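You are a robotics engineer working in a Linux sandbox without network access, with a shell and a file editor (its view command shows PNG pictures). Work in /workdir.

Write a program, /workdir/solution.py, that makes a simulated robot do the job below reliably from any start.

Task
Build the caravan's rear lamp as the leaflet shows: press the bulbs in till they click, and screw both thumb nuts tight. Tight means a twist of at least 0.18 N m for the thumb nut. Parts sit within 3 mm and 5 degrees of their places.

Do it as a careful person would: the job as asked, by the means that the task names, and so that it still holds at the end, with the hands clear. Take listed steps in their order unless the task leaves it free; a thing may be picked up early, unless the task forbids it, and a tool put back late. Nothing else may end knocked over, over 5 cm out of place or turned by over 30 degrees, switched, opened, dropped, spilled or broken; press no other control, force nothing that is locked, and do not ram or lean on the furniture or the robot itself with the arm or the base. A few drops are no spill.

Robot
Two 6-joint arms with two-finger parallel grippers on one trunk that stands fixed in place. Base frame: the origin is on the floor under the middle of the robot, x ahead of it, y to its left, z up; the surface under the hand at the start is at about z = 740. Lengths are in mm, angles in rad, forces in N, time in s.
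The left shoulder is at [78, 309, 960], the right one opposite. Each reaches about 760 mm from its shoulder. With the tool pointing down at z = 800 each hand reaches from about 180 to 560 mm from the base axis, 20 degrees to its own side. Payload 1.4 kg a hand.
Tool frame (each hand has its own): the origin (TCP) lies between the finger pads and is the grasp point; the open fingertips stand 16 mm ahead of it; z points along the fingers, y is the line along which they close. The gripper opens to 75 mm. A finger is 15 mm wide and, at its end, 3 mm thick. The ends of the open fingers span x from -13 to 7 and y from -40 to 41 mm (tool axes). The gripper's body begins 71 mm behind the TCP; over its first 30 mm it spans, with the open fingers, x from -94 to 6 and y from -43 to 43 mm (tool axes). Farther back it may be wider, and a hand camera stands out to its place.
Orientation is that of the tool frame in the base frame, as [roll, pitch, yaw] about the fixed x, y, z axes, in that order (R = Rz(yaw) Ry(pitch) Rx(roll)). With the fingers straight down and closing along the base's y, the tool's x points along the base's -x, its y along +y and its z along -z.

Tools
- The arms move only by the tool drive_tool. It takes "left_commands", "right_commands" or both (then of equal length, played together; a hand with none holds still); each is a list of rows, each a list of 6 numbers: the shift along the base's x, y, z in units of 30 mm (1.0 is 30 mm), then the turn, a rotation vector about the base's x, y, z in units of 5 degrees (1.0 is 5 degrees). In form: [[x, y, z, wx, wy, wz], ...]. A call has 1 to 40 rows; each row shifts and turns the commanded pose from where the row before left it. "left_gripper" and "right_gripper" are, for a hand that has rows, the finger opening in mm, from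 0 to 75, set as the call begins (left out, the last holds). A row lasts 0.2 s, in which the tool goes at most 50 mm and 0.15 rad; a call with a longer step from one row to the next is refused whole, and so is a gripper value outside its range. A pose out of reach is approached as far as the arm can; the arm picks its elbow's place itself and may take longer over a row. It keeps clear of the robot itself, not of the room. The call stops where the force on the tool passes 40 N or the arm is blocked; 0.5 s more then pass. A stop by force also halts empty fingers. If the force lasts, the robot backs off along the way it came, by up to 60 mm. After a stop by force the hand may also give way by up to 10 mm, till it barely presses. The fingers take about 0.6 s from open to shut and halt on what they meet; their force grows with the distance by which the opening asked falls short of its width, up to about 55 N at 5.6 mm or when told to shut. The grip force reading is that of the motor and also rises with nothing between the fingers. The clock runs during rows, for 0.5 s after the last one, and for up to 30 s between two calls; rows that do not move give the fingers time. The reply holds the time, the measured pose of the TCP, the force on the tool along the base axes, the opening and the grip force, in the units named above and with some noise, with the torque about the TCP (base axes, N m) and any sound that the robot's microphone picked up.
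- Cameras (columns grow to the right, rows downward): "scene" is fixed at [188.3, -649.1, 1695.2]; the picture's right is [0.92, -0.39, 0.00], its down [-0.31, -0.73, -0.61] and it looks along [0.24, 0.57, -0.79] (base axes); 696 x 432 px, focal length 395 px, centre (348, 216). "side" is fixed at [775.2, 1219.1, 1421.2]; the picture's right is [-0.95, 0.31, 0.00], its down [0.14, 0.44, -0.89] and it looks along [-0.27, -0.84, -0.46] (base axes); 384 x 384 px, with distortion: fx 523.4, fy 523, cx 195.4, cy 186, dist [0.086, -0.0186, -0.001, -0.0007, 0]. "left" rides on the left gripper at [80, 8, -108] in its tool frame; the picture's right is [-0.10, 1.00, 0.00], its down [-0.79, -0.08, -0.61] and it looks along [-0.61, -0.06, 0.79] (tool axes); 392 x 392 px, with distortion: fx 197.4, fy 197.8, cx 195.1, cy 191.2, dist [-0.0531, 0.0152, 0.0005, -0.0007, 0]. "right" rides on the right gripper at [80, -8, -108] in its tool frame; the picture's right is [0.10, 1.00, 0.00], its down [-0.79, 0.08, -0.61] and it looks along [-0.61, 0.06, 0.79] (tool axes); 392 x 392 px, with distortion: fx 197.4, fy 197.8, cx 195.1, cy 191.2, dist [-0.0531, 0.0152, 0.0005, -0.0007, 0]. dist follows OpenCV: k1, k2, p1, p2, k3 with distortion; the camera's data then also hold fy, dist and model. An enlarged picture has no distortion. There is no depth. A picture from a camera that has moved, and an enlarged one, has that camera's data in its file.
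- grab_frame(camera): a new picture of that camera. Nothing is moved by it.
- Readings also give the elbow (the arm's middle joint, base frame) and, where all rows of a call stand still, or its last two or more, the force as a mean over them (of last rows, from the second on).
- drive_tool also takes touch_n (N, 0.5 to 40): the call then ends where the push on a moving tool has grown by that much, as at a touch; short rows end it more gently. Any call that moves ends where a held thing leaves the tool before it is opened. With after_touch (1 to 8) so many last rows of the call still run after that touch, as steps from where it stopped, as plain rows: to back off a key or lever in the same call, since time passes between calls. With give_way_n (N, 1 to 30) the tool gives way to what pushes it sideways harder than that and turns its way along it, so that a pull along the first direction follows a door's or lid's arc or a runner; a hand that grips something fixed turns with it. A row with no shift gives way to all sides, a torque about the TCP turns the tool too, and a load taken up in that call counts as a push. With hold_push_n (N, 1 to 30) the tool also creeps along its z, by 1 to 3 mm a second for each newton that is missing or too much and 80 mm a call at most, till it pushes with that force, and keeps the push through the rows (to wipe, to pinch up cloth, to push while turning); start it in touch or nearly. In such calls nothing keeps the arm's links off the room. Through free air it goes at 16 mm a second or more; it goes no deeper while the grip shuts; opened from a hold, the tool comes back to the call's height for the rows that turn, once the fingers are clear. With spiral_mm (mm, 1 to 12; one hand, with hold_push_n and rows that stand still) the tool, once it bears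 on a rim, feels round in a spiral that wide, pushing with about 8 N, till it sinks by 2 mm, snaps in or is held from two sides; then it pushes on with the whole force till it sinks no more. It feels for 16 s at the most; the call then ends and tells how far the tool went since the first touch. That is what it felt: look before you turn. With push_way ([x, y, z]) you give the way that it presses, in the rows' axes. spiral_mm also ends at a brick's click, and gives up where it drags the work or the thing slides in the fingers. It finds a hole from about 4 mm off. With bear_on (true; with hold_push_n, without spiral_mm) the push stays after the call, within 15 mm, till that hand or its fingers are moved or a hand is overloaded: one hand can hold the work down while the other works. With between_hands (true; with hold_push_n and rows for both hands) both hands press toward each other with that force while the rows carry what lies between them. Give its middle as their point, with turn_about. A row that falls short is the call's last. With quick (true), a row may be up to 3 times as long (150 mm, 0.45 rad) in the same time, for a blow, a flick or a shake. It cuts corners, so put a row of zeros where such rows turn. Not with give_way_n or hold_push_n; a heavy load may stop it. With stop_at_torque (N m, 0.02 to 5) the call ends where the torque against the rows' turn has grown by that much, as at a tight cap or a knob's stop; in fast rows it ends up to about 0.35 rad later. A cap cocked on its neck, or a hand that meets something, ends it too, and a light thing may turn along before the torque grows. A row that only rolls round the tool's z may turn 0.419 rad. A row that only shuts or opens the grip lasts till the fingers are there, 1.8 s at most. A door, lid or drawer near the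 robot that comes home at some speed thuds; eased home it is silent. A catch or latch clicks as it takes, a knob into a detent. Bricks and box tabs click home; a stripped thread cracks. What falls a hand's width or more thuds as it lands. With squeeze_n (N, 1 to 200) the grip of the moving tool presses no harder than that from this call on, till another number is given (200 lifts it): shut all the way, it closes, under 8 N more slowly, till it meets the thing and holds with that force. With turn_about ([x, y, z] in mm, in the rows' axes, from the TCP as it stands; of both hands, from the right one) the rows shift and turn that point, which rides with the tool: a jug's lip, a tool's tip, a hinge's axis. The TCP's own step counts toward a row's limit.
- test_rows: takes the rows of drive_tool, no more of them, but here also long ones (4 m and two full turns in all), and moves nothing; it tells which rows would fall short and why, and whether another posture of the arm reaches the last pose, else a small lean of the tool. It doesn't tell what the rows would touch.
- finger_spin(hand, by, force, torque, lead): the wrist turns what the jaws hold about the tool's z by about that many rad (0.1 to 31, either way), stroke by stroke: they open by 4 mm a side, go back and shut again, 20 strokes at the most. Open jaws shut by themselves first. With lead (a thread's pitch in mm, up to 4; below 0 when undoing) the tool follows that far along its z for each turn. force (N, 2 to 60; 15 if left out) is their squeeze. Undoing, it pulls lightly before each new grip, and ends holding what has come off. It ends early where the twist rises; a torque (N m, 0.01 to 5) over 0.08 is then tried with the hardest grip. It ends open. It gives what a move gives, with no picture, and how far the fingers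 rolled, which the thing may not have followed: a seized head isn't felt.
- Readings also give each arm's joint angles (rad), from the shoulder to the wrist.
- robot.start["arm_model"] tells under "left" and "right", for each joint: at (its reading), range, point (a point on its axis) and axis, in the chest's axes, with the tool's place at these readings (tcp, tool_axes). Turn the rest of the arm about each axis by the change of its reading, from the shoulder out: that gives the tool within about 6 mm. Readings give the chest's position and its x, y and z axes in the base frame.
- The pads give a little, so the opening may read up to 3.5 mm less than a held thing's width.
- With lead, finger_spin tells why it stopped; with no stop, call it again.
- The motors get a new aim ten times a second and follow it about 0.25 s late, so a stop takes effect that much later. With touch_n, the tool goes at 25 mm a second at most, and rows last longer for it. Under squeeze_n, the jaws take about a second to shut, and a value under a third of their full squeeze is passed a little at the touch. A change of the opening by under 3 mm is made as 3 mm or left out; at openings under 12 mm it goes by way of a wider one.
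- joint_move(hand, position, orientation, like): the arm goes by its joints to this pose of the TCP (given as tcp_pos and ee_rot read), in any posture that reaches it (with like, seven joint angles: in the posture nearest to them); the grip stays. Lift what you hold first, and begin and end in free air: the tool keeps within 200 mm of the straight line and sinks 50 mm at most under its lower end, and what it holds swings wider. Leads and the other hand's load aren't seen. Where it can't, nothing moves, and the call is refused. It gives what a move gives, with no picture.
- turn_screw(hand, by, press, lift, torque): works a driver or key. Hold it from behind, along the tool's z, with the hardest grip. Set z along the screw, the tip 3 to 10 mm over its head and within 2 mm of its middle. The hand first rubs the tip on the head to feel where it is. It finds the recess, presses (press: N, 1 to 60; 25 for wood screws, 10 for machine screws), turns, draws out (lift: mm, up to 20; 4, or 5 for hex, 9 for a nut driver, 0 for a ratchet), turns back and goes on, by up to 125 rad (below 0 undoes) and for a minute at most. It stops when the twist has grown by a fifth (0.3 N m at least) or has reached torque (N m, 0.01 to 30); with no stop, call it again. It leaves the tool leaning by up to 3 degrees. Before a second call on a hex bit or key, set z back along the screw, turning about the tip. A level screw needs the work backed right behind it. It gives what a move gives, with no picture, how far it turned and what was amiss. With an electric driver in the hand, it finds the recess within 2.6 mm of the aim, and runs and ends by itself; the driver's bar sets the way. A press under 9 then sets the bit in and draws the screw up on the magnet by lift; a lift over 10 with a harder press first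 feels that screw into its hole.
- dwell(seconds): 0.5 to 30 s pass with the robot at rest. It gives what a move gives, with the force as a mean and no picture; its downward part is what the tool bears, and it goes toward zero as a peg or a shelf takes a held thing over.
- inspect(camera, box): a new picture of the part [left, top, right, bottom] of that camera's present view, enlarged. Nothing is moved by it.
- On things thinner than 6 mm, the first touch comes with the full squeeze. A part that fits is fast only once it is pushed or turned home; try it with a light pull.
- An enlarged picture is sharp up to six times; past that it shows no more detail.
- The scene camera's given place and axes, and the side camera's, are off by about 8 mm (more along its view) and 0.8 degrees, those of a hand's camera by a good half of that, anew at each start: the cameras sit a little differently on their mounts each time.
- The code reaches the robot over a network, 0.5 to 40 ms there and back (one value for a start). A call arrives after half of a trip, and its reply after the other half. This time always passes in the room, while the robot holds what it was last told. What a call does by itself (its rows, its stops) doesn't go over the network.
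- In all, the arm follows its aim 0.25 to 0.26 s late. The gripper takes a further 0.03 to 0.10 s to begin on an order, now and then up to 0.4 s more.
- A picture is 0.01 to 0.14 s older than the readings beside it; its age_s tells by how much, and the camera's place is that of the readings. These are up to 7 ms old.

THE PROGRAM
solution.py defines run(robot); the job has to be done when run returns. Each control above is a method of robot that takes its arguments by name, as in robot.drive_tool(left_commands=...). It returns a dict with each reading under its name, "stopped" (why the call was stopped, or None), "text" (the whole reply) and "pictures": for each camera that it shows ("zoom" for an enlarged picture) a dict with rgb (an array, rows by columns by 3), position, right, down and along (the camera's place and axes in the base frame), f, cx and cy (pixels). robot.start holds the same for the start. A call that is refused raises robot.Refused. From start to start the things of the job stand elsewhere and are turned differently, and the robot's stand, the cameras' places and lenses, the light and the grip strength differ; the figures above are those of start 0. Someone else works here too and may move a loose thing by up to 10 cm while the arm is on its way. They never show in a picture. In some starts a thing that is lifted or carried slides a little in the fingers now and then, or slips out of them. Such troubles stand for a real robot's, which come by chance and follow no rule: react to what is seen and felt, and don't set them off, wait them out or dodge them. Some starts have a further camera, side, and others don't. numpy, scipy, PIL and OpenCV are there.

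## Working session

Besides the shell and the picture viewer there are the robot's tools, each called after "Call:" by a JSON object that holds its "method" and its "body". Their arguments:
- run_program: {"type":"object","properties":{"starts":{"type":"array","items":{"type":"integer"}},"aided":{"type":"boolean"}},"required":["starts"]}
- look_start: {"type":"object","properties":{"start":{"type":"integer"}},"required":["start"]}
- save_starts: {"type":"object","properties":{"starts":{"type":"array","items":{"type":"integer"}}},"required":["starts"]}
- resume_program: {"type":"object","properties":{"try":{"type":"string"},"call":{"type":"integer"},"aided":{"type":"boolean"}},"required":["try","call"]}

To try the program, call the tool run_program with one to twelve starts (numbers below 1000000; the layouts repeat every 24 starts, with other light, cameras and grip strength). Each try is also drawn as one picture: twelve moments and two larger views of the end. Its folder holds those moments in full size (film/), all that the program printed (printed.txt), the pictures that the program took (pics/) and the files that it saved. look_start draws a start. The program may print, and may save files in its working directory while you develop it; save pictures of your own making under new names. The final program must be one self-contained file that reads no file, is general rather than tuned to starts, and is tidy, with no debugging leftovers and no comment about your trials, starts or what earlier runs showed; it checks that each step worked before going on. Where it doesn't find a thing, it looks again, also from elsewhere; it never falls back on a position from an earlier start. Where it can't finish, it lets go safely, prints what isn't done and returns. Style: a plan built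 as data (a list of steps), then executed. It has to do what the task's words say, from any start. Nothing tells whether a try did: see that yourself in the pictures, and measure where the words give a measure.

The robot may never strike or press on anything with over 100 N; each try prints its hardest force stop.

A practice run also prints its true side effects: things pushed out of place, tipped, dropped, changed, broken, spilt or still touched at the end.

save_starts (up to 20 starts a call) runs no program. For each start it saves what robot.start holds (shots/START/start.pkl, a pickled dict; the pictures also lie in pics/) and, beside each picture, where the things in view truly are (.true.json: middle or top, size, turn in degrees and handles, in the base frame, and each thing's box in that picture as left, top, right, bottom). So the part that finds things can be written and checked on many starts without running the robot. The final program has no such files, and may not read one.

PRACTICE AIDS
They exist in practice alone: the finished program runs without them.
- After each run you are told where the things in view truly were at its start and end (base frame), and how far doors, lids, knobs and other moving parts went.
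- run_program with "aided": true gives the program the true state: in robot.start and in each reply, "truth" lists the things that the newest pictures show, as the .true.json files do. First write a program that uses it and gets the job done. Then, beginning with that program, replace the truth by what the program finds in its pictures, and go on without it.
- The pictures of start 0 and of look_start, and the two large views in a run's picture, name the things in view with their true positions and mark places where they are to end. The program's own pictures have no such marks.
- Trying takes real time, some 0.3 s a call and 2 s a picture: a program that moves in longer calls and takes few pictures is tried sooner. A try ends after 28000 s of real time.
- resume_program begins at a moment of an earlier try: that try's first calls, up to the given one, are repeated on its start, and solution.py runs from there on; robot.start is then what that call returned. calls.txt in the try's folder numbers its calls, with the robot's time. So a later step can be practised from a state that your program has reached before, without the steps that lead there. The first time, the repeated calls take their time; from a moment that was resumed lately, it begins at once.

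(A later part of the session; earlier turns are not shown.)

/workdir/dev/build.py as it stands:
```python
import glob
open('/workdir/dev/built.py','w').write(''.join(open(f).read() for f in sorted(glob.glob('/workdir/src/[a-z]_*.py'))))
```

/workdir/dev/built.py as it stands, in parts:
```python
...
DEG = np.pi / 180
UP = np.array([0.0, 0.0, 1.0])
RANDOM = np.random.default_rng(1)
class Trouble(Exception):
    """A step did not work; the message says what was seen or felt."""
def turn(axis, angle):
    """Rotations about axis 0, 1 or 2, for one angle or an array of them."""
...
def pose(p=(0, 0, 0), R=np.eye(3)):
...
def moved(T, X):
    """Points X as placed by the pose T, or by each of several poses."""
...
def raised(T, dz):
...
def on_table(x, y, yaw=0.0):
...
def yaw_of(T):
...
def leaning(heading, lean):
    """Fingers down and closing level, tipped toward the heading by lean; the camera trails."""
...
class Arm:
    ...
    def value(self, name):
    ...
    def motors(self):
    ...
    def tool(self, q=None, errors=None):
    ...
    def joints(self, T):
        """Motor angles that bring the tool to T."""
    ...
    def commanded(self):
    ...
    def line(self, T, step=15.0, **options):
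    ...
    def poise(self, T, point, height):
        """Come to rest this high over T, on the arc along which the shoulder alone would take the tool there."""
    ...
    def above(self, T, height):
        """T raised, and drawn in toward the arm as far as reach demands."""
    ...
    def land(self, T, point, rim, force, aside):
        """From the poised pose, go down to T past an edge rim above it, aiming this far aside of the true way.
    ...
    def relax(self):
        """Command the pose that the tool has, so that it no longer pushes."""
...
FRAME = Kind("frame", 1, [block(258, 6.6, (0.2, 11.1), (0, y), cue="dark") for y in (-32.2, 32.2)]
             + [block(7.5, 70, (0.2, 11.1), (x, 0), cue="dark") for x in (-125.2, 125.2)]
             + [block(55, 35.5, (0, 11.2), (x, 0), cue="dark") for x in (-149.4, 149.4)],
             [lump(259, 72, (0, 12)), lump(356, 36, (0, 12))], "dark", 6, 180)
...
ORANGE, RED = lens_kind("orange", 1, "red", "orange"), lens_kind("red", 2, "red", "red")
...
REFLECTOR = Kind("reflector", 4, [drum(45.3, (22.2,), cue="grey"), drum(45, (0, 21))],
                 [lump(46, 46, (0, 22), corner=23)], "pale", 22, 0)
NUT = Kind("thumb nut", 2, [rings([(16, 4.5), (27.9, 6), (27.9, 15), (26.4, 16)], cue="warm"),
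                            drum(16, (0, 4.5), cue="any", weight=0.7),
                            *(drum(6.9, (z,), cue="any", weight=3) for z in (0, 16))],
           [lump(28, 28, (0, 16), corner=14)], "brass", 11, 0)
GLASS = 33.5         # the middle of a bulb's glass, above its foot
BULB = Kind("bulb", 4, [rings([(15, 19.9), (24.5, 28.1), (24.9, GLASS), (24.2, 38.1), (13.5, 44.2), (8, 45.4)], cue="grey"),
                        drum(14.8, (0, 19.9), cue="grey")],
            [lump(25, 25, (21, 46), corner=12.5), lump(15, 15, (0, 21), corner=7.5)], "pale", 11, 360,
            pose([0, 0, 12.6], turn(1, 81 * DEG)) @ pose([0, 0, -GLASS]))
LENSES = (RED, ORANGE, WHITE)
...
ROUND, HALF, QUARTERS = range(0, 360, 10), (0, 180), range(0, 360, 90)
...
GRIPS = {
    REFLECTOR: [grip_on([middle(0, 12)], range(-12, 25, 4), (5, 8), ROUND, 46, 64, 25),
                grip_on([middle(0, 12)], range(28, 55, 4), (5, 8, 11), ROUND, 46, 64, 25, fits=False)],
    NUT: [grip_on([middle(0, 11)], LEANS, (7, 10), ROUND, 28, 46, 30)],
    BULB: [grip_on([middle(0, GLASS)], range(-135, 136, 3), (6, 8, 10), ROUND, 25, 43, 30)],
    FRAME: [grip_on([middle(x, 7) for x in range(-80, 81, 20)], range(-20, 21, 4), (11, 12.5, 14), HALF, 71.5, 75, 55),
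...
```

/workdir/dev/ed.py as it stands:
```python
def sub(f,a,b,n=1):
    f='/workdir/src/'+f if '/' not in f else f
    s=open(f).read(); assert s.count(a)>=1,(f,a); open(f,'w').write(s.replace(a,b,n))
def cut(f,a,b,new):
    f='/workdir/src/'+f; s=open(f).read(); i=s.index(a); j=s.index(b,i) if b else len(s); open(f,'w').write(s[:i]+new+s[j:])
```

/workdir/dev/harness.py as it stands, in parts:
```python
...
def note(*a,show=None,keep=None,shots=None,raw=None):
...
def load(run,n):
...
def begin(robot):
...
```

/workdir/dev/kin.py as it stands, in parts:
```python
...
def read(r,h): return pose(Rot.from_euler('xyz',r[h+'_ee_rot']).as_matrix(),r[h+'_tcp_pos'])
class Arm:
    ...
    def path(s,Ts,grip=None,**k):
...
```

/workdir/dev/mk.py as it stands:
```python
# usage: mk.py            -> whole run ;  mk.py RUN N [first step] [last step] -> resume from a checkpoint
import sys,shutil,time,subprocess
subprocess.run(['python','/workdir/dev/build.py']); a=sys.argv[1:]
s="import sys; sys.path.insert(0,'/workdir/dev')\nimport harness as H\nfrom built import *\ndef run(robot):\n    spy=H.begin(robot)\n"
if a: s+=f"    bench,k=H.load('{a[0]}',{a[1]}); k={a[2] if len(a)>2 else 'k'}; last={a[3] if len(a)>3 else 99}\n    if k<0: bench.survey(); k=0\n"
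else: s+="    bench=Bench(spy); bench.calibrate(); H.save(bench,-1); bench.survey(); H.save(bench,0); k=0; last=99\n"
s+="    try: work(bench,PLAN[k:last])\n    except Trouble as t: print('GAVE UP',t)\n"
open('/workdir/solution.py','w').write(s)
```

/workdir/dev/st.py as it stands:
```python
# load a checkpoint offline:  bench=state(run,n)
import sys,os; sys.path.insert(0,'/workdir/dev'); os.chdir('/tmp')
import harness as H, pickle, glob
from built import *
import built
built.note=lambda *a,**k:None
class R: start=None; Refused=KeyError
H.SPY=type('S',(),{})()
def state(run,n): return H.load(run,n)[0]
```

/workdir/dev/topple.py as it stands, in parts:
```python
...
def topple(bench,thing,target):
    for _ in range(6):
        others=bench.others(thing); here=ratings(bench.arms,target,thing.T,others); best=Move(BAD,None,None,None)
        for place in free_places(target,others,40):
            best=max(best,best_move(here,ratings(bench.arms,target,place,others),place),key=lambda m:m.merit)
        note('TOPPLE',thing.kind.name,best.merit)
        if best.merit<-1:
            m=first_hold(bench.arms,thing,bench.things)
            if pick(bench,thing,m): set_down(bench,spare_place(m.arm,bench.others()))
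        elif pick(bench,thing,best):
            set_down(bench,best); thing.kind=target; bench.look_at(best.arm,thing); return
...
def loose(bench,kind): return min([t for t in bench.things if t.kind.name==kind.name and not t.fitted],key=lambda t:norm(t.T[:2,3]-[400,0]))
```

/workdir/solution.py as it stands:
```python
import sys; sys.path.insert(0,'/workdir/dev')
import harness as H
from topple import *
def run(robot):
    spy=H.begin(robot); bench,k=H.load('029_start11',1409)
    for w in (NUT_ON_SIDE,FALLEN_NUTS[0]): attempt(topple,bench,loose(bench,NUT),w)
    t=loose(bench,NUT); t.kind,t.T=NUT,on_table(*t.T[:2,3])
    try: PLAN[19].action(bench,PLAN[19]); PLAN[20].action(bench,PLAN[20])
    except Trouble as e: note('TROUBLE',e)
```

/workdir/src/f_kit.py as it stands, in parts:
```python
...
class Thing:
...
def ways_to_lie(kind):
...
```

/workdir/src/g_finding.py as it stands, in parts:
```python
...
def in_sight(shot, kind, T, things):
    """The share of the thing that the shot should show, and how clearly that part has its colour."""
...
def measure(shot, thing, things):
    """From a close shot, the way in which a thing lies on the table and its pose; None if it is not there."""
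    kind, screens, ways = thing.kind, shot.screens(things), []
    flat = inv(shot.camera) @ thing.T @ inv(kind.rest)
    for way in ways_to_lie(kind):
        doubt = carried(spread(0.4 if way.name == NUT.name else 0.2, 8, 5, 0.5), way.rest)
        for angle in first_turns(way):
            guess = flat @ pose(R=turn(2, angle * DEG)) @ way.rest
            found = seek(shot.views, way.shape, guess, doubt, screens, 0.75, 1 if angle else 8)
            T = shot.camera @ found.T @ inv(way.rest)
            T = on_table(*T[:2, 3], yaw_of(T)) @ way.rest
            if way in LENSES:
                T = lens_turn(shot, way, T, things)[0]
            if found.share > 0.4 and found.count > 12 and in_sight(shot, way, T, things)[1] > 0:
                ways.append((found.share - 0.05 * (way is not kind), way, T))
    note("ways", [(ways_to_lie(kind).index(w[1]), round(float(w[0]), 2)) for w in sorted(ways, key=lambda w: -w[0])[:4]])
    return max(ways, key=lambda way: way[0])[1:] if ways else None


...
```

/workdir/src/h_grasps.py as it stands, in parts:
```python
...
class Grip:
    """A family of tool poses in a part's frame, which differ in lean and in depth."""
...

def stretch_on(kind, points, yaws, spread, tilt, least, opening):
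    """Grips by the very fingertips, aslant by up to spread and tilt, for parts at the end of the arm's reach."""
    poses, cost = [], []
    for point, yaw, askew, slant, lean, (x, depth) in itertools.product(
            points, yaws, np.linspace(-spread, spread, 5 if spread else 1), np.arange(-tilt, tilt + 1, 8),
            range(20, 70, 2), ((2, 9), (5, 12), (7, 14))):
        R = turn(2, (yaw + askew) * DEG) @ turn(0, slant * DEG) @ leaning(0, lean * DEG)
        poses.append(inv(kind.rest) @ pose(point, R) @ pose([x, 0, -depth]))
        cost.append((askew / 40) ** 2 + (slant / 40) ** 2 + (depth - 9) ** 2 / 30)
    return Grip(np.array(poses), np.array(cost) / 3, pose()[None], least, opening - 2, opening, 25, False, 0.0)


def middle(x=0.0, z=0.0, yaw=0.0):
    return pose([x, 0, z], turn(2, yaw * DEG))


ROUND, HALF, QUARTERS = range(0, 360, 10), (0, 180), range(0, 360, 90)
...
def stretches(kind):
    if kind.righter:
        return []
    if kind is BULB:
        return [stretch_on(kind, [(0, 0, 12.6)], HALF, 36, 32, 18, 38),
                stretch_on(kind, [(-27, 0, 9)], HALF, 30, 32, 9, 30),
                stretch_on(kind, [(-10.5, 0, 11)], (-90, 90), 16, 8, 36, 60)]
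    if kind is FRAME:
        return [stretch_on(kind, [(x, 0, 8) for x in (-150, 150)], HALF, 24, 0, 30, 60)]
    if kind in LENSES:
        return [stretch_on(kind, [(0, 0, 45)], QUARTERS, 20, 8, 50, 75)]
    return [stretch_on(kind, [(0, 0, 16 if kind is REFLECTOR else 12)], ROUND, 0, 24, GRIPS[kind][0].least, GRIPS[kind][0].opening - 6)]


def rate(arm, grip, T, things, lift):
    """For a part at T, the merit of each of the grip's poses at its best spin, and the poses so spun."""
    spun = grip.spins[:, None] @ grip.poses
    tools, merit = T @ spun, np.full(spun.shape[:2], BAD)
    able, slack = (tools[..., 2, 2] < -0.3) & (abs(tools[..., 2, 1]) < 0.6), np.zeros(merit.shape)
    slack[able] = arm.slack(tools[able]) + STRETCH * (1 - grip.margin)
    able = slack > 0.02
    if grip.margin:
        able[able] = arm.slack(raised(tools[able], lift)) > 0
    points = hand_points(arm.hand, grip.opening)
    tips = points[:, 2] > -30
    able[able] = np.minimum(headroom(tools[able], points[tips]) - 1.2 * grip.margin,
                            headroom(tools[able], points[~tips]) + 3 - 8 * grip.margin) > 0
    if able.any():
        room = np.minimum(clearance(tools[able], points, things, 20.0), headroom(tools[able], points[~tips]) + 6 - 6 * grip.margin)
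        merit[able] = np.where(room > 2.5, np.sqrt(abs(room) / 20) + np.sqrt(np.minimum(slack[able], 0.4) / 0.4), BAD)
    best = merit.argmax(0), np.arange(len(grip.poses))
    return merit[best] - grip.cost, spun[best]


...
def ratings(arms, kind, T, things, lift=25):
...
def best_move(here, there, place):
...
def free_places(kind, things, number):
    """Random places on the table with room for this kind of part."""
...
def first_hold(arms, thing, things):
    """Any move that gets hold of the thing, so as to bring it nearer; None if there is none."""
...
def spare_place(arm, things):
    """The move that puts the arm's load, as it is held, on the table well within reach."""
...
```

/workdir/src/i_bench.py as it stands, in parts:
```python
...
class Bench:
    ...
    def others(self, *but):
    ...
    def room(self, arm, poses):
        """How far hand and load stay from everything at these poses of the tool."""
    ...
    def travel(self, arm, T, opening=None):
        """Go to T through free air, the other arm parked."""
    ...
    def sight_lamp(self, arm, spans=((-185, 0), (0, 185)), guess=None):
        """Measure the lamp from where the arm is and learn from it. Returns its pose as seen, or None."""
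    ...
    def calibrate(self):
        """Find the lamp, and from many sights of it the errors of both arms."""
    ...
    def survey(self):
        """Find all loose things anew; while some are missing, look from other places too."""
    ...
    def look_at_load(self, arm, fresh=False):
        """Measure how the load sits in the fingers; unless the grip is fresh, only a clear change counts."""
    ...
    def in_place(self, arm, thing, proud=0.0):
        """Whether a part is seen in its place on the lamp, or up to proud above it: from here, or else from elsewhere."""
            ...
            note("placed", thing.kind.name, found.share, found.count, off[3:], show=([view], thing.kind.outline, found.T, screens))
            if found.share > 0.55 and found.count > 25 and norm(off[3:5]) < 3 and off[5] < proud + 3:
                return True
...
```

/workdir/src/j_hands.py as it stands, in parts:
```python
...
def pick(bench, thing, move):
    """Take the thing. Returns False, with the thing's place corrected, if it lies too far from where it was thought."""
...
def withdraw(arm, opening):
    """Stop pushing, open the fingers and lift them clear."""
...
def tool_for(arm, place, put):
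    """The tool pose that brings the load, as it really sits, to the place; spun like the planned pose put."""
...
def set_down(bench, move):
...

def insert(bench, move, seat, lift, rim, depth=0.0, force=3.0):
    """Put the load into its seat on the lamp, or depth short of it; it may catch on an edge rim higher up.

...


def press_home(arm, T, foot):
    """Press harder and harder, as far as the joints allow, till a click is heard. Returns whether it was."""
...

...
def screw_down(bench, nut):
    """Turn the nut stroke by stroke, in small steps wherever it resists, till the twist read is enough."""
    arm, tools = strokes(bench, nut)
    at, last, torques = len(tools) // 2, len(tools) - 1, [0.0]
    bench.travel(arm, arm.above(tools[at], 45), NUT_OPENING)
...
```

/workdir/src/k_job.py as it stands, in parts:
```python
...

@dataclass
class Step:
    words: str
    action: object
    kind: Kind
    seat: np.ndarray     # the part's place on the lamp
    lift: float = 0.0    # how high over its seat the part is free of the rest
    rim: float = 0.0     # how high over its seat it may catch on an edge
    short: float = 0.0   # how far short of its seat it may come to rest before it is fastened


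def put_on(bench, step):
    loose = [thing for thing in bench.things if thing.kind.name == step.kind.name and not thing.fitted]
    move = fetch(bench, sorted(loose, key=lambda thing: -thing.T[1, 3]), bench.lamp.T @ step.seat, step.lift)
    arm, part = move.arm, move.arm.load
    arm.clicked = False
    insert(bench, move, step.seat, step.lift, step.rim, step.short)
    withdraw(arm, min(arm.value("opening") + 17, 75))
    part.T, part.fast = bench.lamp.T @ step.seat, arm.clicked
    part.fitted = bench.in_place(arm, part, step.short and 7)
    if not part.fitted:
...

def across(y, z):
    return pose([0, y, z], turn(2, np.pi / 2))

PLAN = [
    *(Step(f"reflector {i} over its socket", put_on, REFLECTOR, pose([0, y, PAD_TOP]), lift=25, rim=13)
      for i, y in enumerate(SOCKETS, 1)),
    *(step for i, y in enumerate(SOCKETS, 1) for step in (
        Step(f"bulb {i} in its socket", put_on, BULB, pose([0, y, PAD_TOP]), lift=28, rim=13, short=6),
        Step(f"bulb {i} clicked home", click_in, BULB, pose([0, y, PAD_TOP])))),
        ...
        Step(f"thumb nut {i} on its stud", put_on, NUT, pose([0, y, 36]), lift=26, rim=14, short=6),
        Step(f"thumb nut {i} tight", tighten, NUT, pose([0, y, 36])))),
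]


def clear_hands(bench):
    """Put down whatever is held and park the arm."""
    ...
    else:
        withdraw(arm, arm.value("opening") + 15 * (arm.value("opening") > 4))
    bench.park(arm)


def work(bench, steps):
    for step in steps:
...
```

```bash
cd /workdir && tools/sh 034_start11 0 9999 "settle|travel|aim|lamp |stroke |reached|CHECK|load|look" 130 | cut -d' ' -f1,3- | tr -s ' ' | sed 's/np.float64//g'
```

```text
#1409 TOPPLE thumb nut 2.46
#1412 ways [(0, 1.0), (1, 0.55), (2, 0.47), (2, 0.46)]
#1416 gripped 26.60 29.00 [ 0.2 -0.1 0.1]
#1423 set down [ 0.2 -0.3 -0.6]
#1429 ways [(2, 0.97), (3, 0.45)]
#1429 TOPPLE thumb nut -9.00
#1433 ways [(2, 0.94), (2, 0.94), (2, 0.91), (2, 0.47)]
#1440 gripped 26.40 28.70 [0.1 0. 0.1]
#1447 set down [-1.8 0.9 -0.2]
#1451 TOPPLE thumb nut -9.00
#1454 ways [(2, 0.96), (2, 0.94), (2, 0.94), (3, 0.49)]
#1458 gripped 26.60 27.90 [ 0. -0.1 -0. ]
#1465 set down [-1.1 -0.1 -1.1]
#1469 TOPPLE thumb nut -9.00
#1472 ways [(2, 0.95), (2, 0.93), (2, 0.9), (3, 0.55)]
#1476 gripped 26.60 27.90 [ 0. 0.1 -0. ]
#1483 set down [-0.9 1.1 0.5]
#1487 TOPPLE thumb nut -9.00
#1490 ways [(2, 0.96), (2, 0.94), (2, 0.92), (2, 0.49)]
#1494 gripped 26.60 25.30 [-0.6 -0.2 -0.2]
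#1501 set down [-1.8 -1.7 -1. ]
#1505 TOPPLE thumb nut -9.00
#1508 ways [(2, 0.93), (2, 0.48)]
#1508 TOPPLE thumb nut -9.00
#1511 ways [(2, 0.96), (2, 0.94), (2, 0.94), (2, 0.5)]
#1516 gripped 26.60 27.50 [ 0.1 -0.1 -0.2]
#1523 set down [-2. 0.2 0. ]
#1527 move thumb nut [ 448. -400.2 740. ] 2.22 right True 46 0.00 0.00
#1530 ways []
#1530 TROUBLE the thumb nut is not where it was
```

```bash
cd /workdir && PYTHONPATH=dev python - <<'EOF'
from ed import *
sub('/workdir/dev/topple.py','''            m=first_hold(bench.arms,thing,bench.things)
            if pick(bench,thing,m): set_down(bench,spare_place(m.arm,bench.others()))
''','''            m=next(m for m in (best_move(here,ratings(bench.arms,target,p,others),p) for p in free_places(thing.kind,others,80)) if m.merit>1)
            if pick(bench,thing,m): set_down(bench,m)
''')
sub('/workdir/solution.py',"t=loose(bench,NUT); t.kind,t.T=NUT,on_table(*t.T[:2,3])","bench.survey(); note('FOUND',ways_to_lie(NUT).index(loose(bench,NUT).kind))")
sub('/workdir/solution.py',"    for w in (NUT_ON","    RANDOM.random(5)\n    for w in (NUT_ON")
EOF
```

```text
(no output)
```

Call:
{"method": "resume_program", "body": {"try": "029_start11", "call": 1409}}

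```text
start 11: the program ran to its end; ended at 2609 s after 294 calls; force stops 0; side effects: none; picture: runs/035_start11/film.png
truly, at the start (base frame, mm): lamp reflector middle [344.0, 43.0, 751.0], turned -34.0 degrees; orange lens middle [284.0, -373.0, 769.0], turned -163.0 degrees; lamp reflector middle [568.0, 288.0, 751.0], turned 76.0 degrees; red lens middle [532.0, 488.0, 769.0], turned 154.0 degrees; lamp reflector middle [403.0, -429.0, 751.0], turned -171.0 degrees; white lens middle [371.0, 292.0, 769.0], turned -30.0 degrees; lamp reflector middle [732.0, -311.0, 751.0], turned 27.0 degrees; red lens middle [534.0, -331.0, 769.0], turned 27.0 degrees; lens frame middle [639.0, 48.0, 746.0], turned -89.0 degrees; light bulb middle [732.0, -473.0, 751.0], turned 147.0 degrees; light bulb middle [434.0, -319.0, 751.0], turned -140.0 degrees; light bulb middle [566.0, -552.0, 751.0], turned -55.0 degrees; light bulb middle [630.0, -385.0, 751.0], turned -37.0 degrees; thumb nut middle [407.0, 156.0, 748.0], turned 159.0 degrees; thumb nut middle [535.0, 383.0, 748.0], turned 89.0 degrees; bulb holder middle [540.0, -455.0, 748.0], turned -90.0 degrees
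truly, at the end (base frame, mm): orange lens middle [495.0, 43.0, 789.0], turned 90.0 degrees; red lens middle [495.0, -19.0, 789.0], turned 90.0 degrees; lamp reflector middle [495.0, -143.0, 776.0], turned -79.0 degrees; white lens middle [495.0, -81.0, 789.0], turned -90.0 degrees; red lens middle [419.0, -140.0, 777.0], turned 90.0 degrees; lens frame middle [495.0, -50.0, 770.0], turned -90.0 degrees; light bulb middle [495.0, -143.0, 788.0], turned 117.0 degrees; thumb nut middle [495.0, -210.0, 784.0], turned -25.0 degrees; thumb nut middle [495.0, 110.0, 790.0], turned -78.0 degrees; bulb holder middle [540.0, -455.0, 748.0], turned -90.0 degrees; rear lamp leaflet middle [826.0, -24.0, 873.0], turned -94.0 degrees
```

```bash
cd /workdir && tools/sh 035_start11 0 9999 "settle|travel|aim|lamp |stroke |reached|CHECK|load|look|gripped" 130 | cut -d' ' -f1,3- | tr -s ' ' | sed 's/np.float64//g'
```

```text
#1409 TOPPLE thumb nut 2.46
#1412 ways [(0, 1.0), (1, 0.6), (2, 0.48), (2, 0.48)]
#1423 set down [-0.2 1. -0.9]
#1429 ways [(2, 0.98), (3, 0.4)]
#1429 TOPPLE thumb nut -9.00
#1433 ways [(2, 0.91), (2, 0.9), (2, 0.9), (3, 0.41)]
#1445 set down [-1.7 -1.2 0.2]
#1449 TOPPLE thumb nut -9.00
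#1452 ways [(3, 0.38)]
#1452 TOPPLE thumb nut -9.00
#1455 ways [(0, 0.42), (1, 0.42), (3, 0.41)]
#1455 TOPPLE thumb nut -9.00
#1458 ways [(2, 0.86), (2, 0.85), (2, 0.45), (2, 0.41)]
#1458 TOPPLE thumb nut -9.00
#1461 ways [(2, 1.0), (2, 0.99), (2, 0.98), (3, 0.41)]
#1475 set down [ 0.4 -0.6 -0.3]
#1479 TOPPLE thumb nut 1.85
#1482 ways [(2, 0.65), (2, 0.61), (2, 0.59), (2, 0.53)]
#1493 set down [-0.4 -0.5 0.8]
#1499 ways [(1, 0.8), (0, 0.51), (3, 0.38), (2, 0.38)]
#1548 survey []
#1548 FOUND 0
#1548 move thumb nut [ 476.8 -382.8 740. ] 2.22 right True 46 0.00 0.00
#1552 ways [(1, 0.91), (0, 0.64), (3, 0.61), (3, 0.59)]
#1552 move thumb nut [ 478.8 -384.4 756. ] 1.92 right False 46 43.00 47.00
#1555 ways [(1, 0.99), (0, 0.79), (2, 0.42), (2, 0.4)]
#1563 move thumb nut [ 478.4 -384.3 756. ] 1.92 right False 46 47.00 43.00
#1566 ways [(1, 0.92), (0, 0.42)]
#1580 set down [-0.9 -0.9 1.2]
#1584 move thumb nut [ 363.5 -188.7 754. ] 2.44 right False 46 43.00 47.00
#1587 ways [(2, 0.57), (2, 0.54)]
#1598 set down [-0.2 -0.1 -1.2]
#1602 move thumb nut [ 517.7 -283. 740. ] 2.22 right True 46 0.00 0.00
#1605 ways [(0, 0.95), (2, 0.47), (3, 0.45), (3, 0.44)]
#1625 INSERT 0 [-0.2 0.2 -0.9] [0.7, 0.5, 4.7] [ -0.6 29.5 2.9 -1. -11.2 -2.7]
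#1631 placed thumb nut 0.97 71 [-0.2 -0.5 6.4]
#1631 strokes right 200 10.00
#1694 STOPPED row 7 (right hand): the torque grew by the amount asked
#1697 TIGHT [0.05, 0.05, 0.05, 0.06, 0.07, 0.08, -0.07, 0.3, 0.39, 0.44]
#1703 placed thumb nut 0.96 70 [ 0.1 -1.3 1.9]
```

```bash
cd /workdir && PYTHONPATH=dev python - <<'EOF'
from ed import *
sub('i_bench.py','off[5] < proud + 3','off[5] < proud + 4')
sub('g_finding.py','if found.share > 0.4 and found.count > 12 and in_sight(shot, way','if found.share > (0.5 if way.name == NUT.name else 0.4) and found.count > 12 and in_sight(shot, way')
import json,glob,numpy as np
rows=[]
for s in range(12):
    seen={}
    for f in glob.glob(f'shots/{s}/pics/*.true.json'):
        j=json.load(open(f)); j=j if isinstance(j,list) else j.get('things',j)
        for t in j:
            m=t.get('middle')
            if m: seen[(t['name'],round(m[0]),round(m[1]))]=t
    for (n,x,y),t in seen.items():
        if 'leaflet' in n or 'holder' in n: continue
        rows.append((round(np.hypot(x-60,abs(y)-300)),s,n,x,y,t.get('turn',t.get('turned'))))
rows.sort(reverse=True)
for r in rows[:16]: print(r)
a=np.array([(r[3],r[4]) for r in rows]); print(len(rows),a.min(0),a.max(0))
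EOF
tools/sh 029_start9 0 9999 "settle|travel|aim|lamp |load|reached" 140 | tail -12 | cut -d' ' -f1,3-; ls runs/029_start9/state_*
```

```text
#663 look bulb 0.73 76 [ 3.  -9.5  0. ] 0.78
#663 TROUBLE bulb 4 in its socket no part is found that can be taken to its place
#717 survey []
#717 CHECKPOINT 10
#717 move bulb [ 789.8 -403.5  747.4] 0.91 right False 38 52.43 False
#721 look bulb 0.75 71 [ 3.9 -6.7  0. ] 0.83
#721 TROUBLE bulb 4 in its socket no part is found that can be taken to its place
#775 survey []
#775 CHECKPOINT 10
#775 move bulb [ 788.5 -406.1  747.4] 0.81 right False 38 52.00 False
#779 look bulb 0.74 77 [ 4.2 -4.   0. ] 0.81
#779 TROUBLE bulb 4 in its socket no part is found that can be taken to its place
runs/029_start9/state_117.pkl
runs/029_start9/state_166.pkl
runs/029_start9/state_194.pkl
runs/029_start9/state_240.pkl
runs/029_start9/state_331.pkl
runs/029_start9/state_362.pkl
runs/029_start9/state_391.pkl
runs/029_start9/state_407.pkl
runs/029_start9/state_457.pkl
runs/029_start9/state_474.pkl
runs/029_start9/state_528.pkl
runs/029_start9/state_544.pkl
runs/029_start9/state_601.pkl
runs/029_start9/state_659.pkl
runs/029_start9/state_717.pkl
runs/029_start9/state_775.pklTraceback (most recent call last):
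  File "<stdin>", line 18, in <module>
    return umr_minimum(a, axis, None, out, keepdims, initial, where)
ValueError: zero-size array to reduction operation minimum which has no identity
```

```bash
cd /workdir && head -c 420 shots/9/pics/000_scene.true.json | tr -d ' \n'; echo; python - <<'EOF'
import json,glob,numpy as np
rows=[]
for s in range(12):
    seen={}
    for f in glob.glob(f'shots/{s}/pics/*.true.json'):
        j=json.load(open(f)); j=j if isinstance(j,list) else next(v for v in j.values() if isinstance(v,list))
        for t in j:
            m=next((v for k,v in t.items() if k.startswith('middle')),None)
            if m: seen[(next(v for v in t.values() if isinstance(v,str)),round(m[0]),round(m[1]))]=t
    for (n,x,y),t in seen.items():
        if 'leaflet' in n or 'holder' in n: continue
        rows.append((round(float(np.hypot(x-60,abs(y)-300))),s,n,x,y,next((v for k,v in t.items() if k.startswith('turn')),None)))
rows.sort(reverse=True)
for r in rows[:14]: print(r)
a=np.array([(r[3],r[4]) for r in rows]); print(len(rows),a.min(0),a.max(0))
EOF
```

```text
{"time_s":0.0,"things":[{"name":"lampreflector","centre":[624.0,456.0,751.0],"size":[46.0,46.0,22.0],"yaw":50.0,"tilt":0,"foot_top_z":[740.0,762.0],"box":[454,131,468,144]},{"name":"orangelens","centre":[407.0,-455.0,769.0],"size":[56.0,64.0,58.0],"yaw":-109.0,"tilt":0,"foot_top_z":[740.0,798.0],"box":[234,301,269,338]},{"name":"lampreflector","centre":[350.0,231.Traceback (most recent call last):
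  File "<stdin>", line 15, in <module>
    return umr_minimum(a, axis, None, out, keepdims, initial, where)
ValueError: zero-size array to reduction operation minimum which has no identity
```

```bash
cd /workdir && python - <<'EOF'
import json,glob,numpy as np
rows=set()
for s in range(12):
    for f in glob.glob(f'shots/{s}/pics/*.true.json'):
        for t in json.load(open(f))['things']:
            if 'centre' not in t or 'leaflet' in t['name'] or 'holder' in t['name']: continue
            x,y,_=t['centre']; rows.add((round(float(np.hypot(x-60,abs(y)-300))),s,t['name'],x,y,t['yaw']))
rows=sorted(rows,reverse=True)
for r in rows[:14]: print(r)
a=np.array([(r[3],r[4]) for r in rows]); print(len(rows),a.min(0),a.max(0))
EOF
```

```text
(729, 9, 'light bulb', 783.0, -395.0, -59.0)
(694, 11, 'light bulb', 732.0, -473.0, 147.0)
(692, 3, 'thumb nut', 748.0, 370.0, 125.0)
(690, 1, 'lamp reflector', 683.0, -3.0, -8.0)
(679, 6, 'lamp reflector', 689.0, 555.0, -45.0)
(672, 11, 'lamp reflector', 732.0, -311.0, 27.0)
(672, 8, 'lamp reflector', 720.0, -171.0, 30.0)
(668, 7, 'light bulb', 728.0, -309.0, 62.0)
(667, 10, 'white lens', 719.0, 401.0, 40.0)
(663, 0, 'lens frame', 669.0, -37.0, -94.0)
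(659, 10, 'lens frame', 680.0, -78.0, 80.0)
(659, 1, 'light bulb', 717.0, -248.0, 77.0)
(658, 4, 'lamp reflector', 699.0, 459.0, 95.0)
(656, 3, 'red lens', 715.0, 260.0, -4.0)
180 [ 262. -571.] [783. 590.]
```

```bash
cd /workdir && python dev/build.py && cat > dev/t35.py <<'EOF'
exec(open('/workdir/dev/st.py').read())
b=state('029_start9',775); arm=b.arms[0]
def reach(kind,grips,yaw,centre=0):
    lo,hi=660,780
    while hi-lo>2:
        r=(lo+hi)/2; T=on_table(60+r,-300,yaw*DEG)@pose([centre,0,0])@kind.rest
        if any(rate(arm,g,T,[],25)[0].max()>-1 for g in grips): lo=r
        else: hi=r
    return round(lo)
Y=range(0,360,30)
print('bulb now',[reach(BULB,stretches(BULB),y,10.5) for y in Y])
for name,gs in (('glass48',[stretch_on(BULB, [(0, 0, 12.6)], HALF, 48, 48, 18, 38)]),('glass48 up',[stretch_on(BULB, [(0, 0, 14)], HALF, 48, 48, 18, 34)]),
  ('cap48',[stretch_on(BULB, [(-29, 0, 9)], HALF, 40, 48, 9, 26)]),('cap48 up',[stretch_on(BULB, [(-29, 0, 11)], HALF, 40, 48, 9, 26)])):
    print(name,[reach(BULB,gs,y,10.5) for y in Y])
print('nut',reach(NUT,stretches(NUT),0),'refl',reach(REFLECTOR,stretches(REFLECTOR),0),'lens',[reach(RED,stretches(RED),y) for y in (0,20,45,70)],'frame',reach(FRAME,stretches(FRAME)+GRIPS[FRAME],90))
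t=[t for t in b.things if t.kind is BULB and not t.fitted][0]; print(t.T[:3,3],np.degrees(yaw_of(t.T@inv(BULB.rest))))
EOF
python dev/t35.py
```

```text
bulb now [709, 709, 712, 718, 712, 728, 729, 728, 712, 718, 712, 709]
glass48 [709, 709, 711, 688, 720, 728, 729, 728, 720, 688, 711, 709]
glass48 up [714, 714, 718, 694, 726, 733, 735, 733, 729, 692, 716, 714]
cap48 [686, 682, 668, 660, 660, 660, 660, 660, 660, 660, 668, 682]
cap48 up [737, 733, 716, 660, 699, 699, 699, 699, 699, 660, 716, 733]
nut 718 refl 726 lens [758, 758, 746, 758] frame 677
[ 788.5 -406.1  747.4] 130.6763106278003
```

```bash
cd /workdir && PYTHONPATH=dev python - <<'EOF'
from ed import *
sub('h_grasps.py','(abs(tools[..., 2, 1]) < 0.6)','(abs(tools[..., 2, 1]) < 0.85)')
s=open('dev/t35.py').read(); i=s.index("print('bulb now"); 
open('dev/t35.py','w').write(s[:i]+'''
def best(kind,g,r,yaw,centre=0):
    T=on_table(60+r,-300,yaw*DEG)@pose([centre,0,0])@kind.rest; m,t=rate(arm,g,T,[],25); P=T@t[m.argmax()]
    return round(np.degrees(np.arccos(-P[2,2]))),round(np.degrees(np.arcsin(P[2,1]))),np.round(arm.joints(P),2)
for h,tilt in ((14,40),(14,48),(14,56),(16,48)):
    g=stretch_on(BULB, [(0, 0, h)], HALF, 48, tilt, 18, 34); R=[reach(BULB,[g],y,10.5) for y in Y]; print('glass',h,tilt,R,best(BULB,g,R[6]-3,180,10.5))
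for h,tilt in ((11,32),(11,48),(13,48)):
    g=stretch_on(BULB, [(-28, 0, h)], HALF, 44, tilt, 9, 26); print('cap',h,tilt,[reach(BULB,[g],y,10.5) for y in Y])
for h,tilt in ((12,24),(13,24),(13,32),(14,32)):
    print('nut',h,tilt,reach(NUT,[stretch_on(NUT,[(0,0,h)],ROUND,0,tilt,23,38)],0),'refl',reach(REFLECTOR,[stretch_on(REFLECTOR,[(0,0,h+4)],ROUND,0,tilt,23,56)],0))
''')
EOF
python dev/build.py; python dev/t35.py
```

```text
glass 14 40 [714, 714, 718, 694, 726, 733, 735, 733, 729, 692, 716, 714] (54, 0, array([-0. ,  1.5,  0.5,  0.1, -0. ,  0.1]))
glass 14 48 [714, 714, 718, 694, 726, 733, 735, 733, 729, 692, 716, 714] (54, 0, array([-0. ,  1.5,  0.5,  0.1, -0. ,  0.1]))
glass 14 56 [714, 714, 718, 694, 726, 733, 735, 733, 729, 692, 716, 714] (54, 0, array([-0. ,  1.5,  0.5,  0.1, -0. ,  0.1]))
glass 16 48 [722, 722, 726, 724, 731, 741, 742, 741, 737, 722, 720, 722] (58, -24, array([-0. ,  1.5,  0.6, -0. , -0.1, -0.5]))
cap 11 32 [737, 731, 720, 666, 703, 701, 701, 701, 703, 666, 720, 731]
cap 11 48 [737, 731, 720, 666, 703, 701, 701, 701, 703, 666, 720, 731]
cap 13 48 [737, 735, 728, 711, 711, 705, 701, 705, 711, 711, 728, 735]
nut 12 24 718 refl 726
nut 13 24 718 refl 726
nut 13 32 718 refl 726
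nut 14 32 726 refl 728
```

```bash
cd /workdir && PYTHONPATH=dev python - <<'EOF'
from ed import *
cut('h_grasps.py','def stretch_on','def middle','''def stretch_on(kind, points, yaws, askew, tilt, least, opening):
    """Grips by the very fingertips, aslant by up to askew and tilt, for parts at the end of the arm's reach."""
    x, depth, lean, slant, skew, yaw, k = (a.ravel() for a in np.meshgrid(
        (-3, 1, 6), (9, 11.5, 13.5), range(20, 70, 2), range(-tilt, tilt + 1, 8),
        np.linspace(-askew, askew, 5 if askew else 1), yaws, range(len(points))))
    R = turn(2, (yaw + skew) * DEG) @ turn(0, slant * DEG) @ leaning(0, lean * DEG)
    poses = inv(kind.rest) @ pose(np.array(points)[k], R) @ pose(np.c_[x, 0 * x, -depth])
    cost = (skew / 40) ** 2 + (slant / 40) ** 2 + (depth - 9) ** 2 / 20 + (x - 2) ** 2 / 60
    return Grip(poses, cost / 3, pose()[None], least, opening - 2, opening, 25, False, 0.0)


''')
sub('h_grasps.py','[(0, 0, 12.6)], HALF, 36, 32, 18, 38)','[(0, 0, 12.6)], HALF, 48, 32, 18, 36)')
sub('h_grasps.py','[(-27, 0, 9)], HALF, 30, 32, 9, 30)','[(-27, 0, 9)], HALF, 36, 32, 9, 28)')
sub('h_grasps.py','[(0, 0, 16 if kind is REFLECTOR else 12)], ROUND, 0, 24,','[(0, 0, 18 if kind is REFLECTOR else 13)], range(0, 360, 15), 0, 16,')
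s=open('dev/t35.py').read(); i=s.index("for h,tilt in"); 
open('dev/t35.py','w').write(s[:i]+'''
import time; t0=time.time(); S=stretches(BULB); print([len(g.poses) for g in S],time.time()-t0)
R=[reach(BULB,S,y,10.5) for y in Y]; print(R,best(BULB,S[0],R[6]-3,180,10.5))
print('nut',reach(NUT,stretches(NUT),0),'refl',reach(REFLECTOR,stretches(REFLECTOR),0))
t=[t for t in b.things if t.kind is BULB and not t.fitted][0]
for d in (0,3,6,9):
    u=Thing(BULB,pose([d,-d,0])@t.T); t0=time.time(); m=first_hold(b.arms,u,b.others(t)); print(d,m and (m.merit,moved(inv(m.take),[0,0,GLASS]),arm.joints(u.T@m.take)),time.time()-t0)
''')
EOF
python dev/build.py; python dev/t35.py; grep "look bulb\|move bulb" runs/029_start9/log.txt | tail -9 | cut -c1-100
```

```text
[20250, 20250, 6750] 0.02604985237121582
[748, 748, 742, 744, 744, 752, 758, 756, 752, 742, 735, 739] (62, -32, array([ 0. ,  1.5,  0.5, -0.1, -0. , -0.6]))
nut 731 refl 737
0 (np.float64(1.1945943095653564), array([ 3. ,  0. , 13.5]), array([-0.1,  1.4,  0.7,  0. ,  0.2,  1. ])) 0.11196184158325195
3 (np.float64(1.113257728614005), array([ 3. ,  0. , 13.5]), array([-0.1,  1.4,  0.7,  0.1,  0.2,  0.9])) 0.09843015670776367
6 (np.float64(1.033566371456606), array([ 3. ,  0. , 13.5]), array([-0.1,  1.4,  0.7,  0. ,  0.2,  0.9])) 0.1261732578277588
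9 (np.float64(0.9335481181481727), array([ 3. ,  0. , 13.5]), array([-0.1,  1.4,  0.6,  0.1,  0.2,  0.9])) 0.10028338432312012
#547 799s look bulb 0.73 73 [ 7.3 -1.   0. ] 0.82
#601 850s move bulb [ 781.7 -406.7  747.4] 0.78 right False 38 52.43 False
#605 866s look bulb 0.74 72 [11.  -3.6  0. ] 0.83
#659 917s move bulb [ 787.4 -399.8  747.4] 0.99 right False 38 52.00 False
#663 932s look bulb 0.73 76 [ 3.  -9.5  0. ] 0.78
#717 984s move bulb [ 789.8 -403.5  747.4] 0.91 right False 38 52.43 False
#721 1000s look bulb 0.75 71 [ 3.9 -6.7  0. ] 0.83
#775 1051s move bulb [ 788.5 -406.1  747.4] 0.81 right False 38 52.00 False
#779 1066s look bulb 0.74 77 [ 4.2 -4.   0. ] 0.81
```

```bash
cd /workdir && PYTHONPATH=dev python - <<'EOF'
from ed import *
cut('j_hands.py','def insert(','def press_home','''def insert(bench, move, step):
    """Put the load into its seat on the lamp; where it catches on an edge, lift it and try a little aside."""
    arm, seat, y = move.arm, step.seat, step.seat[1, 3]
    lamp = bench.lamp.T
    T = tool_for(arm, lamp @ seat, move.put)
    bench.travel(arm, arm.above(T, step.lift + 18))
    arm.line(raised(T, step.lift), step=8)
    for attempt, (across, along) in enumerate(((0, 0), (0, 1.2), (0, -1.2), (1, 0), (-1, 0), (0, 2.4), (0, -2.4))):
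        bench.look_at_load(arm)
        foot = arm.hold[:3, 3]
        arm.poise(raised(tool_for(arm, lamp @ seat, move.put), step.rim), foot, 7)
        seen = bench.sight_lamp(arm, ((y - 70, y + 70), (-185, 185)))
        lamp = bench.lamp.T if seen is None else seen
        T = tool_for(arm, lamp @ seat, move.put)
        aside = across * T[:3, 1] + along * np.cross(UP, T[:3, 1])
        miss = arm.land(raised(T, step.short), foot, step.rim - step.short, 3.0, aside)
        note("INSERT", attempt, miss, arm.value("force"), (arm.commanded() - arm.motors()) * 1e3)
        if miss[2] < 2.5 and norm(miss[:2]) < 5:
            return
        arm.relax()
        arm.line(raised(T, min(step.lift, step.rim + 12)), step=6)
    raise Trouble(f"the {arm.load.kind.name} does not go into its seat")


''')
sub('j_hands.py','''till the twist read is enough."""''','''till the twist read is enough.

    Returns the arm that did it."""''')
cut('k_job.py','@dataclass','def put_on','''@dataclass
class Step:
    words: str
    action: object
    kind: Kind = None
    seat: np.ndarray = None      # the part's place on the lamp
    lift: float = 0.0            # how high over its seat the part is free of the rest
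    rim: float = 0.0             # how high over its seat it may catch on an edge
    short: float = 0.0           # how far short of its seat it may come to rest before it is fastened


def find_lamp(bench, step):
    bench.calibrate()


def find_parts(bench, step):
    bench.survey()


''')
sub('k_job.py','insert(bench, move, step.seat, step.lift, step.rim, step.short)','insert(bench, move, step)')
sub('k_job.py','step.short and 7','step.short')
sub('k_job.py','''def across(''','''def look_over(bench, step):
    for thing in bench.things:
        if thing.kind in (*LENSES, FRAME) and not bench.in_place(bench.out or bench.arms[0], thing):
            raise Trouble(f"the {thing.kind.name} is no longer seen in its place")


def across(''')
sub('k_job.py','''PLAN = [
''','''PLAN = [
    Step("lamp found", find_lamp),
    Step("parts found", find_parts),
''')
sub('k_job.py','''pose([0, y, 36])))),
''','''pose([0, y, 36])))),
    Step("lamp looked over", look_over),
''')
cut('k_job.py','def work(',None,'''def attempt(bench, step, tries):
    """Do a step; after a trouble, free the hands, look the table over and try again. Returns whether it was done."""
    for tried in range(tries):
        try:
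            if tried:
                clear_hands(bench)
                if step.kind:
                    bench.survey()
                    note("CHECK", bench, PLAN.index(step))
            step.action(bench, step)
            return True
        except (Trouble, bench.robot.Refused) as trouble:
            print(f"{step.words}: {trouble}")
            note("TROUBLE", step.words, trouble)
    return False


def work(bench, steps):
    """Do the steps in order till one fails. Returns those that are not done."""
    for done, step in enumerate(steps):
        if not attempt(bench, step, 6 if step.kind else 2):
            return steps[done:]
        note("CHECK", bench, PLAN.index(step) + 1)
    return []


def run(robot):
    bench = Bench(robot)
    undone = work(bench, PLAN)
    last = Step("hands clear", lambda bench, step: clear_hands(bench))
    if not attempt(bench, last, 3):
        undone.append(last)
    print("Not done: " + "; ".join(step.words for step in undone) if undone else "The lamp is built.")
''')
sub('k_job.py','''    else:
        withdraw(arm, arm.value("opening") + 15 * (arm.value("opening") > 4))
''','''    elif bench.room(arm, arm.tool()[None])[0] < 20:
        withdraw(arm, arm.value("opening") + 15 * (arm.value("opening") > 4))
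''')
open('dev/mk.py','w').write('''# usage: mk.py            -> whole run ;  mk.py RUN N [first step] [last step] -> resume from a checkpoint
import sys,shutil,time,subprocess
subprocess.run(['python','/workdir/dev/build.py']); a=sys.argv[1:]
s="import sys; sys.path.insert(0,'/workdir/dev')\\nimport harness as H\\nimport built\\nfrom built import *\\ndef run(robot):\\n    spy=H.begin(robot)\\n"
if a: s+=f"    bench,k=H.load('{a[0]}',{a[1]}); k={a[2] if len(a)>2 else 'k'}; last={a[3] if len(a)>3 else 99}\\n    print('undone',len(work(bench,PLAN[k:last]))); clear_hands(bench)\\n"
else: s+="    built.run(spy)\\n"
open('/workdir/solution.py','w').write(s)
''')
EOF
python dev/mk.py 029_start9 775 12 99
```

```text
(no output)
```

Call:
{"method": "resume_program", "body": {"try": "029_start9", "call": 775}}

```text
start 9: the program ran to its end; ended at 1908 s after 686 calls; force stops 4, the hardest at 40 N; side effects: none; picture: runs/036_start9/film.png
truly, at the start (base frame, mm): lamp reflector middle [624.0, 456.0, 751.0], turned 50.0 degrees; orange lens middle [407.0, -455.0, 769.0], turned -109.0 degrees; lamp reflector middle [350.0, 231.0, 751.0], turned -147.0 degrees; red lens middle [420.0, 421.0, 769.0], turned 147.0 degrees; lamp reflector middle [388.0, 10.0, 751.0], turned 175.0 degrees; white lens middle [683.0, 319.0, 769.0], turned 164.0 degrees; lamp reflector middle [314.0, -105.0, 751.0], turned -83.0 degrees; red lens middle [529.0, -323.0, 769.0], turned 167.0 degrees; lens frame middle [625.0, 61.0, 746.0], turned -89.0 degrees; light bulb middle [639.0, -231.0, 751.0], turned -77.0 degrees; light bulb middle [783.0, -395.0, 751.0], turned -59.0 degrees; light bulb middle [457.0, -254.0, 751.0], turned -69.0 degrees; light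 bulb middle [351.0, -174.0, 751.0], turned -146.0 degrees; thumb nut middle [375.0, 127.0, 748.0], turned 54.0 degrees; thumb nut middle [698.0, 417.0, 748.0], turned 62.0 degrees; bulb holder middle [540.0, -405.0, 748.0], turned -90.0 degrees
truly, at the end (base frame, mm): lamp reflector middle [494.0, 93.0, 776.0], turned -52.0 degrees; orange lens middle [407.0, -455.0, 769.0], turned -109.0 degrees; lamp reflector middle [495.0, 31.0, 776.0], turned 124.0 degrees; red lens middle [420.0, 421.0, 769.0], turned 147.0 degrees; lamp reflector middle [494.0, -30.0, 776.0], turned -94.0 degrees; white lens middle [683.0, 319.0, 769.0], turned 164.0 degrees; lamp reflector middle [496.0, -93.0, 776.0], turned 3.0 degrees; red lens middle [529.0, -323.0, 769.0], turned 167.0 degrees; lens frame middle [625.0, 61.0, 746.0], turned -89.0 degrees; light bulb middle [495.0, -31.0, 788.0], turned 143.0 degrees; light bulb middle [495.0, -93.0, 788.0], turned 157.0 degrees; light bulb middle [495.0, 31.0, 788.0], turned 150.0 degrees; light bulb middle [495.0, 93.0, 788.0], turned 170.0 degrees; thumb nut middle [375.0, 127.0, 748.0], turned 54.0 degrees; thumb nut middle [698.0, 417.0, 748.0], turned 62.0 degrees; bulb holder middle [540.0, -405.0, 748.0], turned -90.0 degrees
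bulb 4 in its socket: stopped in row 4 (right hand): the force on the tool passed its limit at 40 N (the readings are from after the stop); the commanded pose is now the measured one
bulb 4 in its socket: stopped in row 2 (right hand): the force on the tool passed its limit at 40 N (the readings are from after the stop); the commanded pose is now the measured one
bulb 4 in its socket: stopped in row 5 (right hand): the force on the tool passed its limit at 40 N (the readings are from after the stop); the commanded pose is now the measured one
bulb 4 clicked home: stopped in row 1 (right hand): the force on the tool passed its limit at 40 N (the readings are from after the stop); the commanded pose is now the measured one
bulb 4 clicked home: the bulb does not click
bulb 4 clicked home: the bulb does not click
bulb 4 clicked home: the bulb does not click
bulb 4 clicked home: the bulb does not click
bulb 4 clicked home: the bulb does not click
undone 11
```

```bash
cd /workdir && tools/sh 036_start9 0 860 "settle|travel|aim|lamp |stroke |CHECK|ways" 130 | cut -d' ' -f1,3- | tr -s ' ' | head -24;  tools/lg 036_start9 "TROUBLE|STOPPED|SLID|placed|TIGHT|survey|INSERT [1-9]|travel . -" 100 | cut -d' ' -f1,3-
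```

```text
#775 move bulb [ 788.5 -406.1 747.4] 1.19 right False 36 52.41 False
#779 look bulb (0, array([ 2.9, -4.9, 0. ]))
#779 move bulb [ 791.4 -411. 747.4] 0.86 right False 36 53.91 False
#782 look bulb (0, array([ 4.5, -0.8, 0. ]))
#785 STOPPED row 4 (right hand): the force on the tool passed its limit at 40 N (the readings are from after the stop)
#785 TROUBLE bulb 4 in its socket row 4 (right hand): the force on the tool passed its limit at 40 N (the readings are from 
#839 survey []
#839 move bulb [ 787.7 -407.7 747.4] 1.23 right False 36 52.41 False
#843 look bulb (0, array([ 2.3, -6.3, 0. ]))
#843 move bulb [ 790. -414. 747.4] 0.99 right False 36 53.91 False
#846 look bulb (0, array([ 4. , -1.1, 0. ]))
#852 reached [ 1. -0.6 7.4]
#854 move bulb [ 794. -415.1 747.4] 0.84 right False 36 53.91 False
#857 look bulb (0, array([ 6.1, -1. , 0. ]))
#860 STOPPED row 2 (right hand): the force on the tool passed its limit at 40 N (the readings are from after the stop)
#860 TROUBLE bulb 4 in its socket row 2 (right hand): the force on the tool passed its limit at 40 N (the readings are from 
#785 STOPPED stopped in row 4 (right hand): the force on the tool passed its limit at 40 N (th
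#785 TROUBLE bulb 4 in its socket stopped in row 4 (right hand): the force on the tool passed 
#839 survey []
#860 STOPPED stopped in row 2 (right hand): the force on the tool passed its limit at 40 N (th
#860 TROUBLE bulb 4 in its socket stopped in row 2 (right hand): the force on the tool passed 
#914 survey []
#925 STOPPED stopped in row 5 (right hand): the force on the tool passed its limit at 40 N (th
#925 TROUBLE bulb 4 in its socket stopped in row 5 (right hand): the force on the tool passed 
#979 survey []
#1055 INSERT 1 [ -2.6 -10.5   7. ] [0.9, -3.0, 2.9] [19.2  6.8 35.8 43.8 50.8 15.4]
#1068 INSERT 2 [ 0.1 -1.6 -3.3] [1.3, -1.3, 2.7] [-2.3 25.  23.8 24.7 14.1 11.5]
#1074 placed bulb 0.65 55 [ 0.1 -1.5  1.5]
#1091 STOPPED stopped in row 1 (right hand): the force on the tool passed its limit at 40 N (t
#1091 TROUBLE bulb 4 clicked home stopped in row 1 (right hand): the force on the tool passed 
#1145 survey []
#1170 TROUBLE bulb 4 clicked home the bulb does not click
#1220 survey []
#1243 TROUBLE bulb 4 clicked home the bulb does not click
#1293 survey []
#1315 TROUBLE bulb 4 clicked home the bulb does not click
#1365 survey []
#1388 TROUBLE bulb 4 clicked home the bulb does not click
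#1438 survey []
#1460 TROUBLE bulb 4 clicked home the bulb does not click
```

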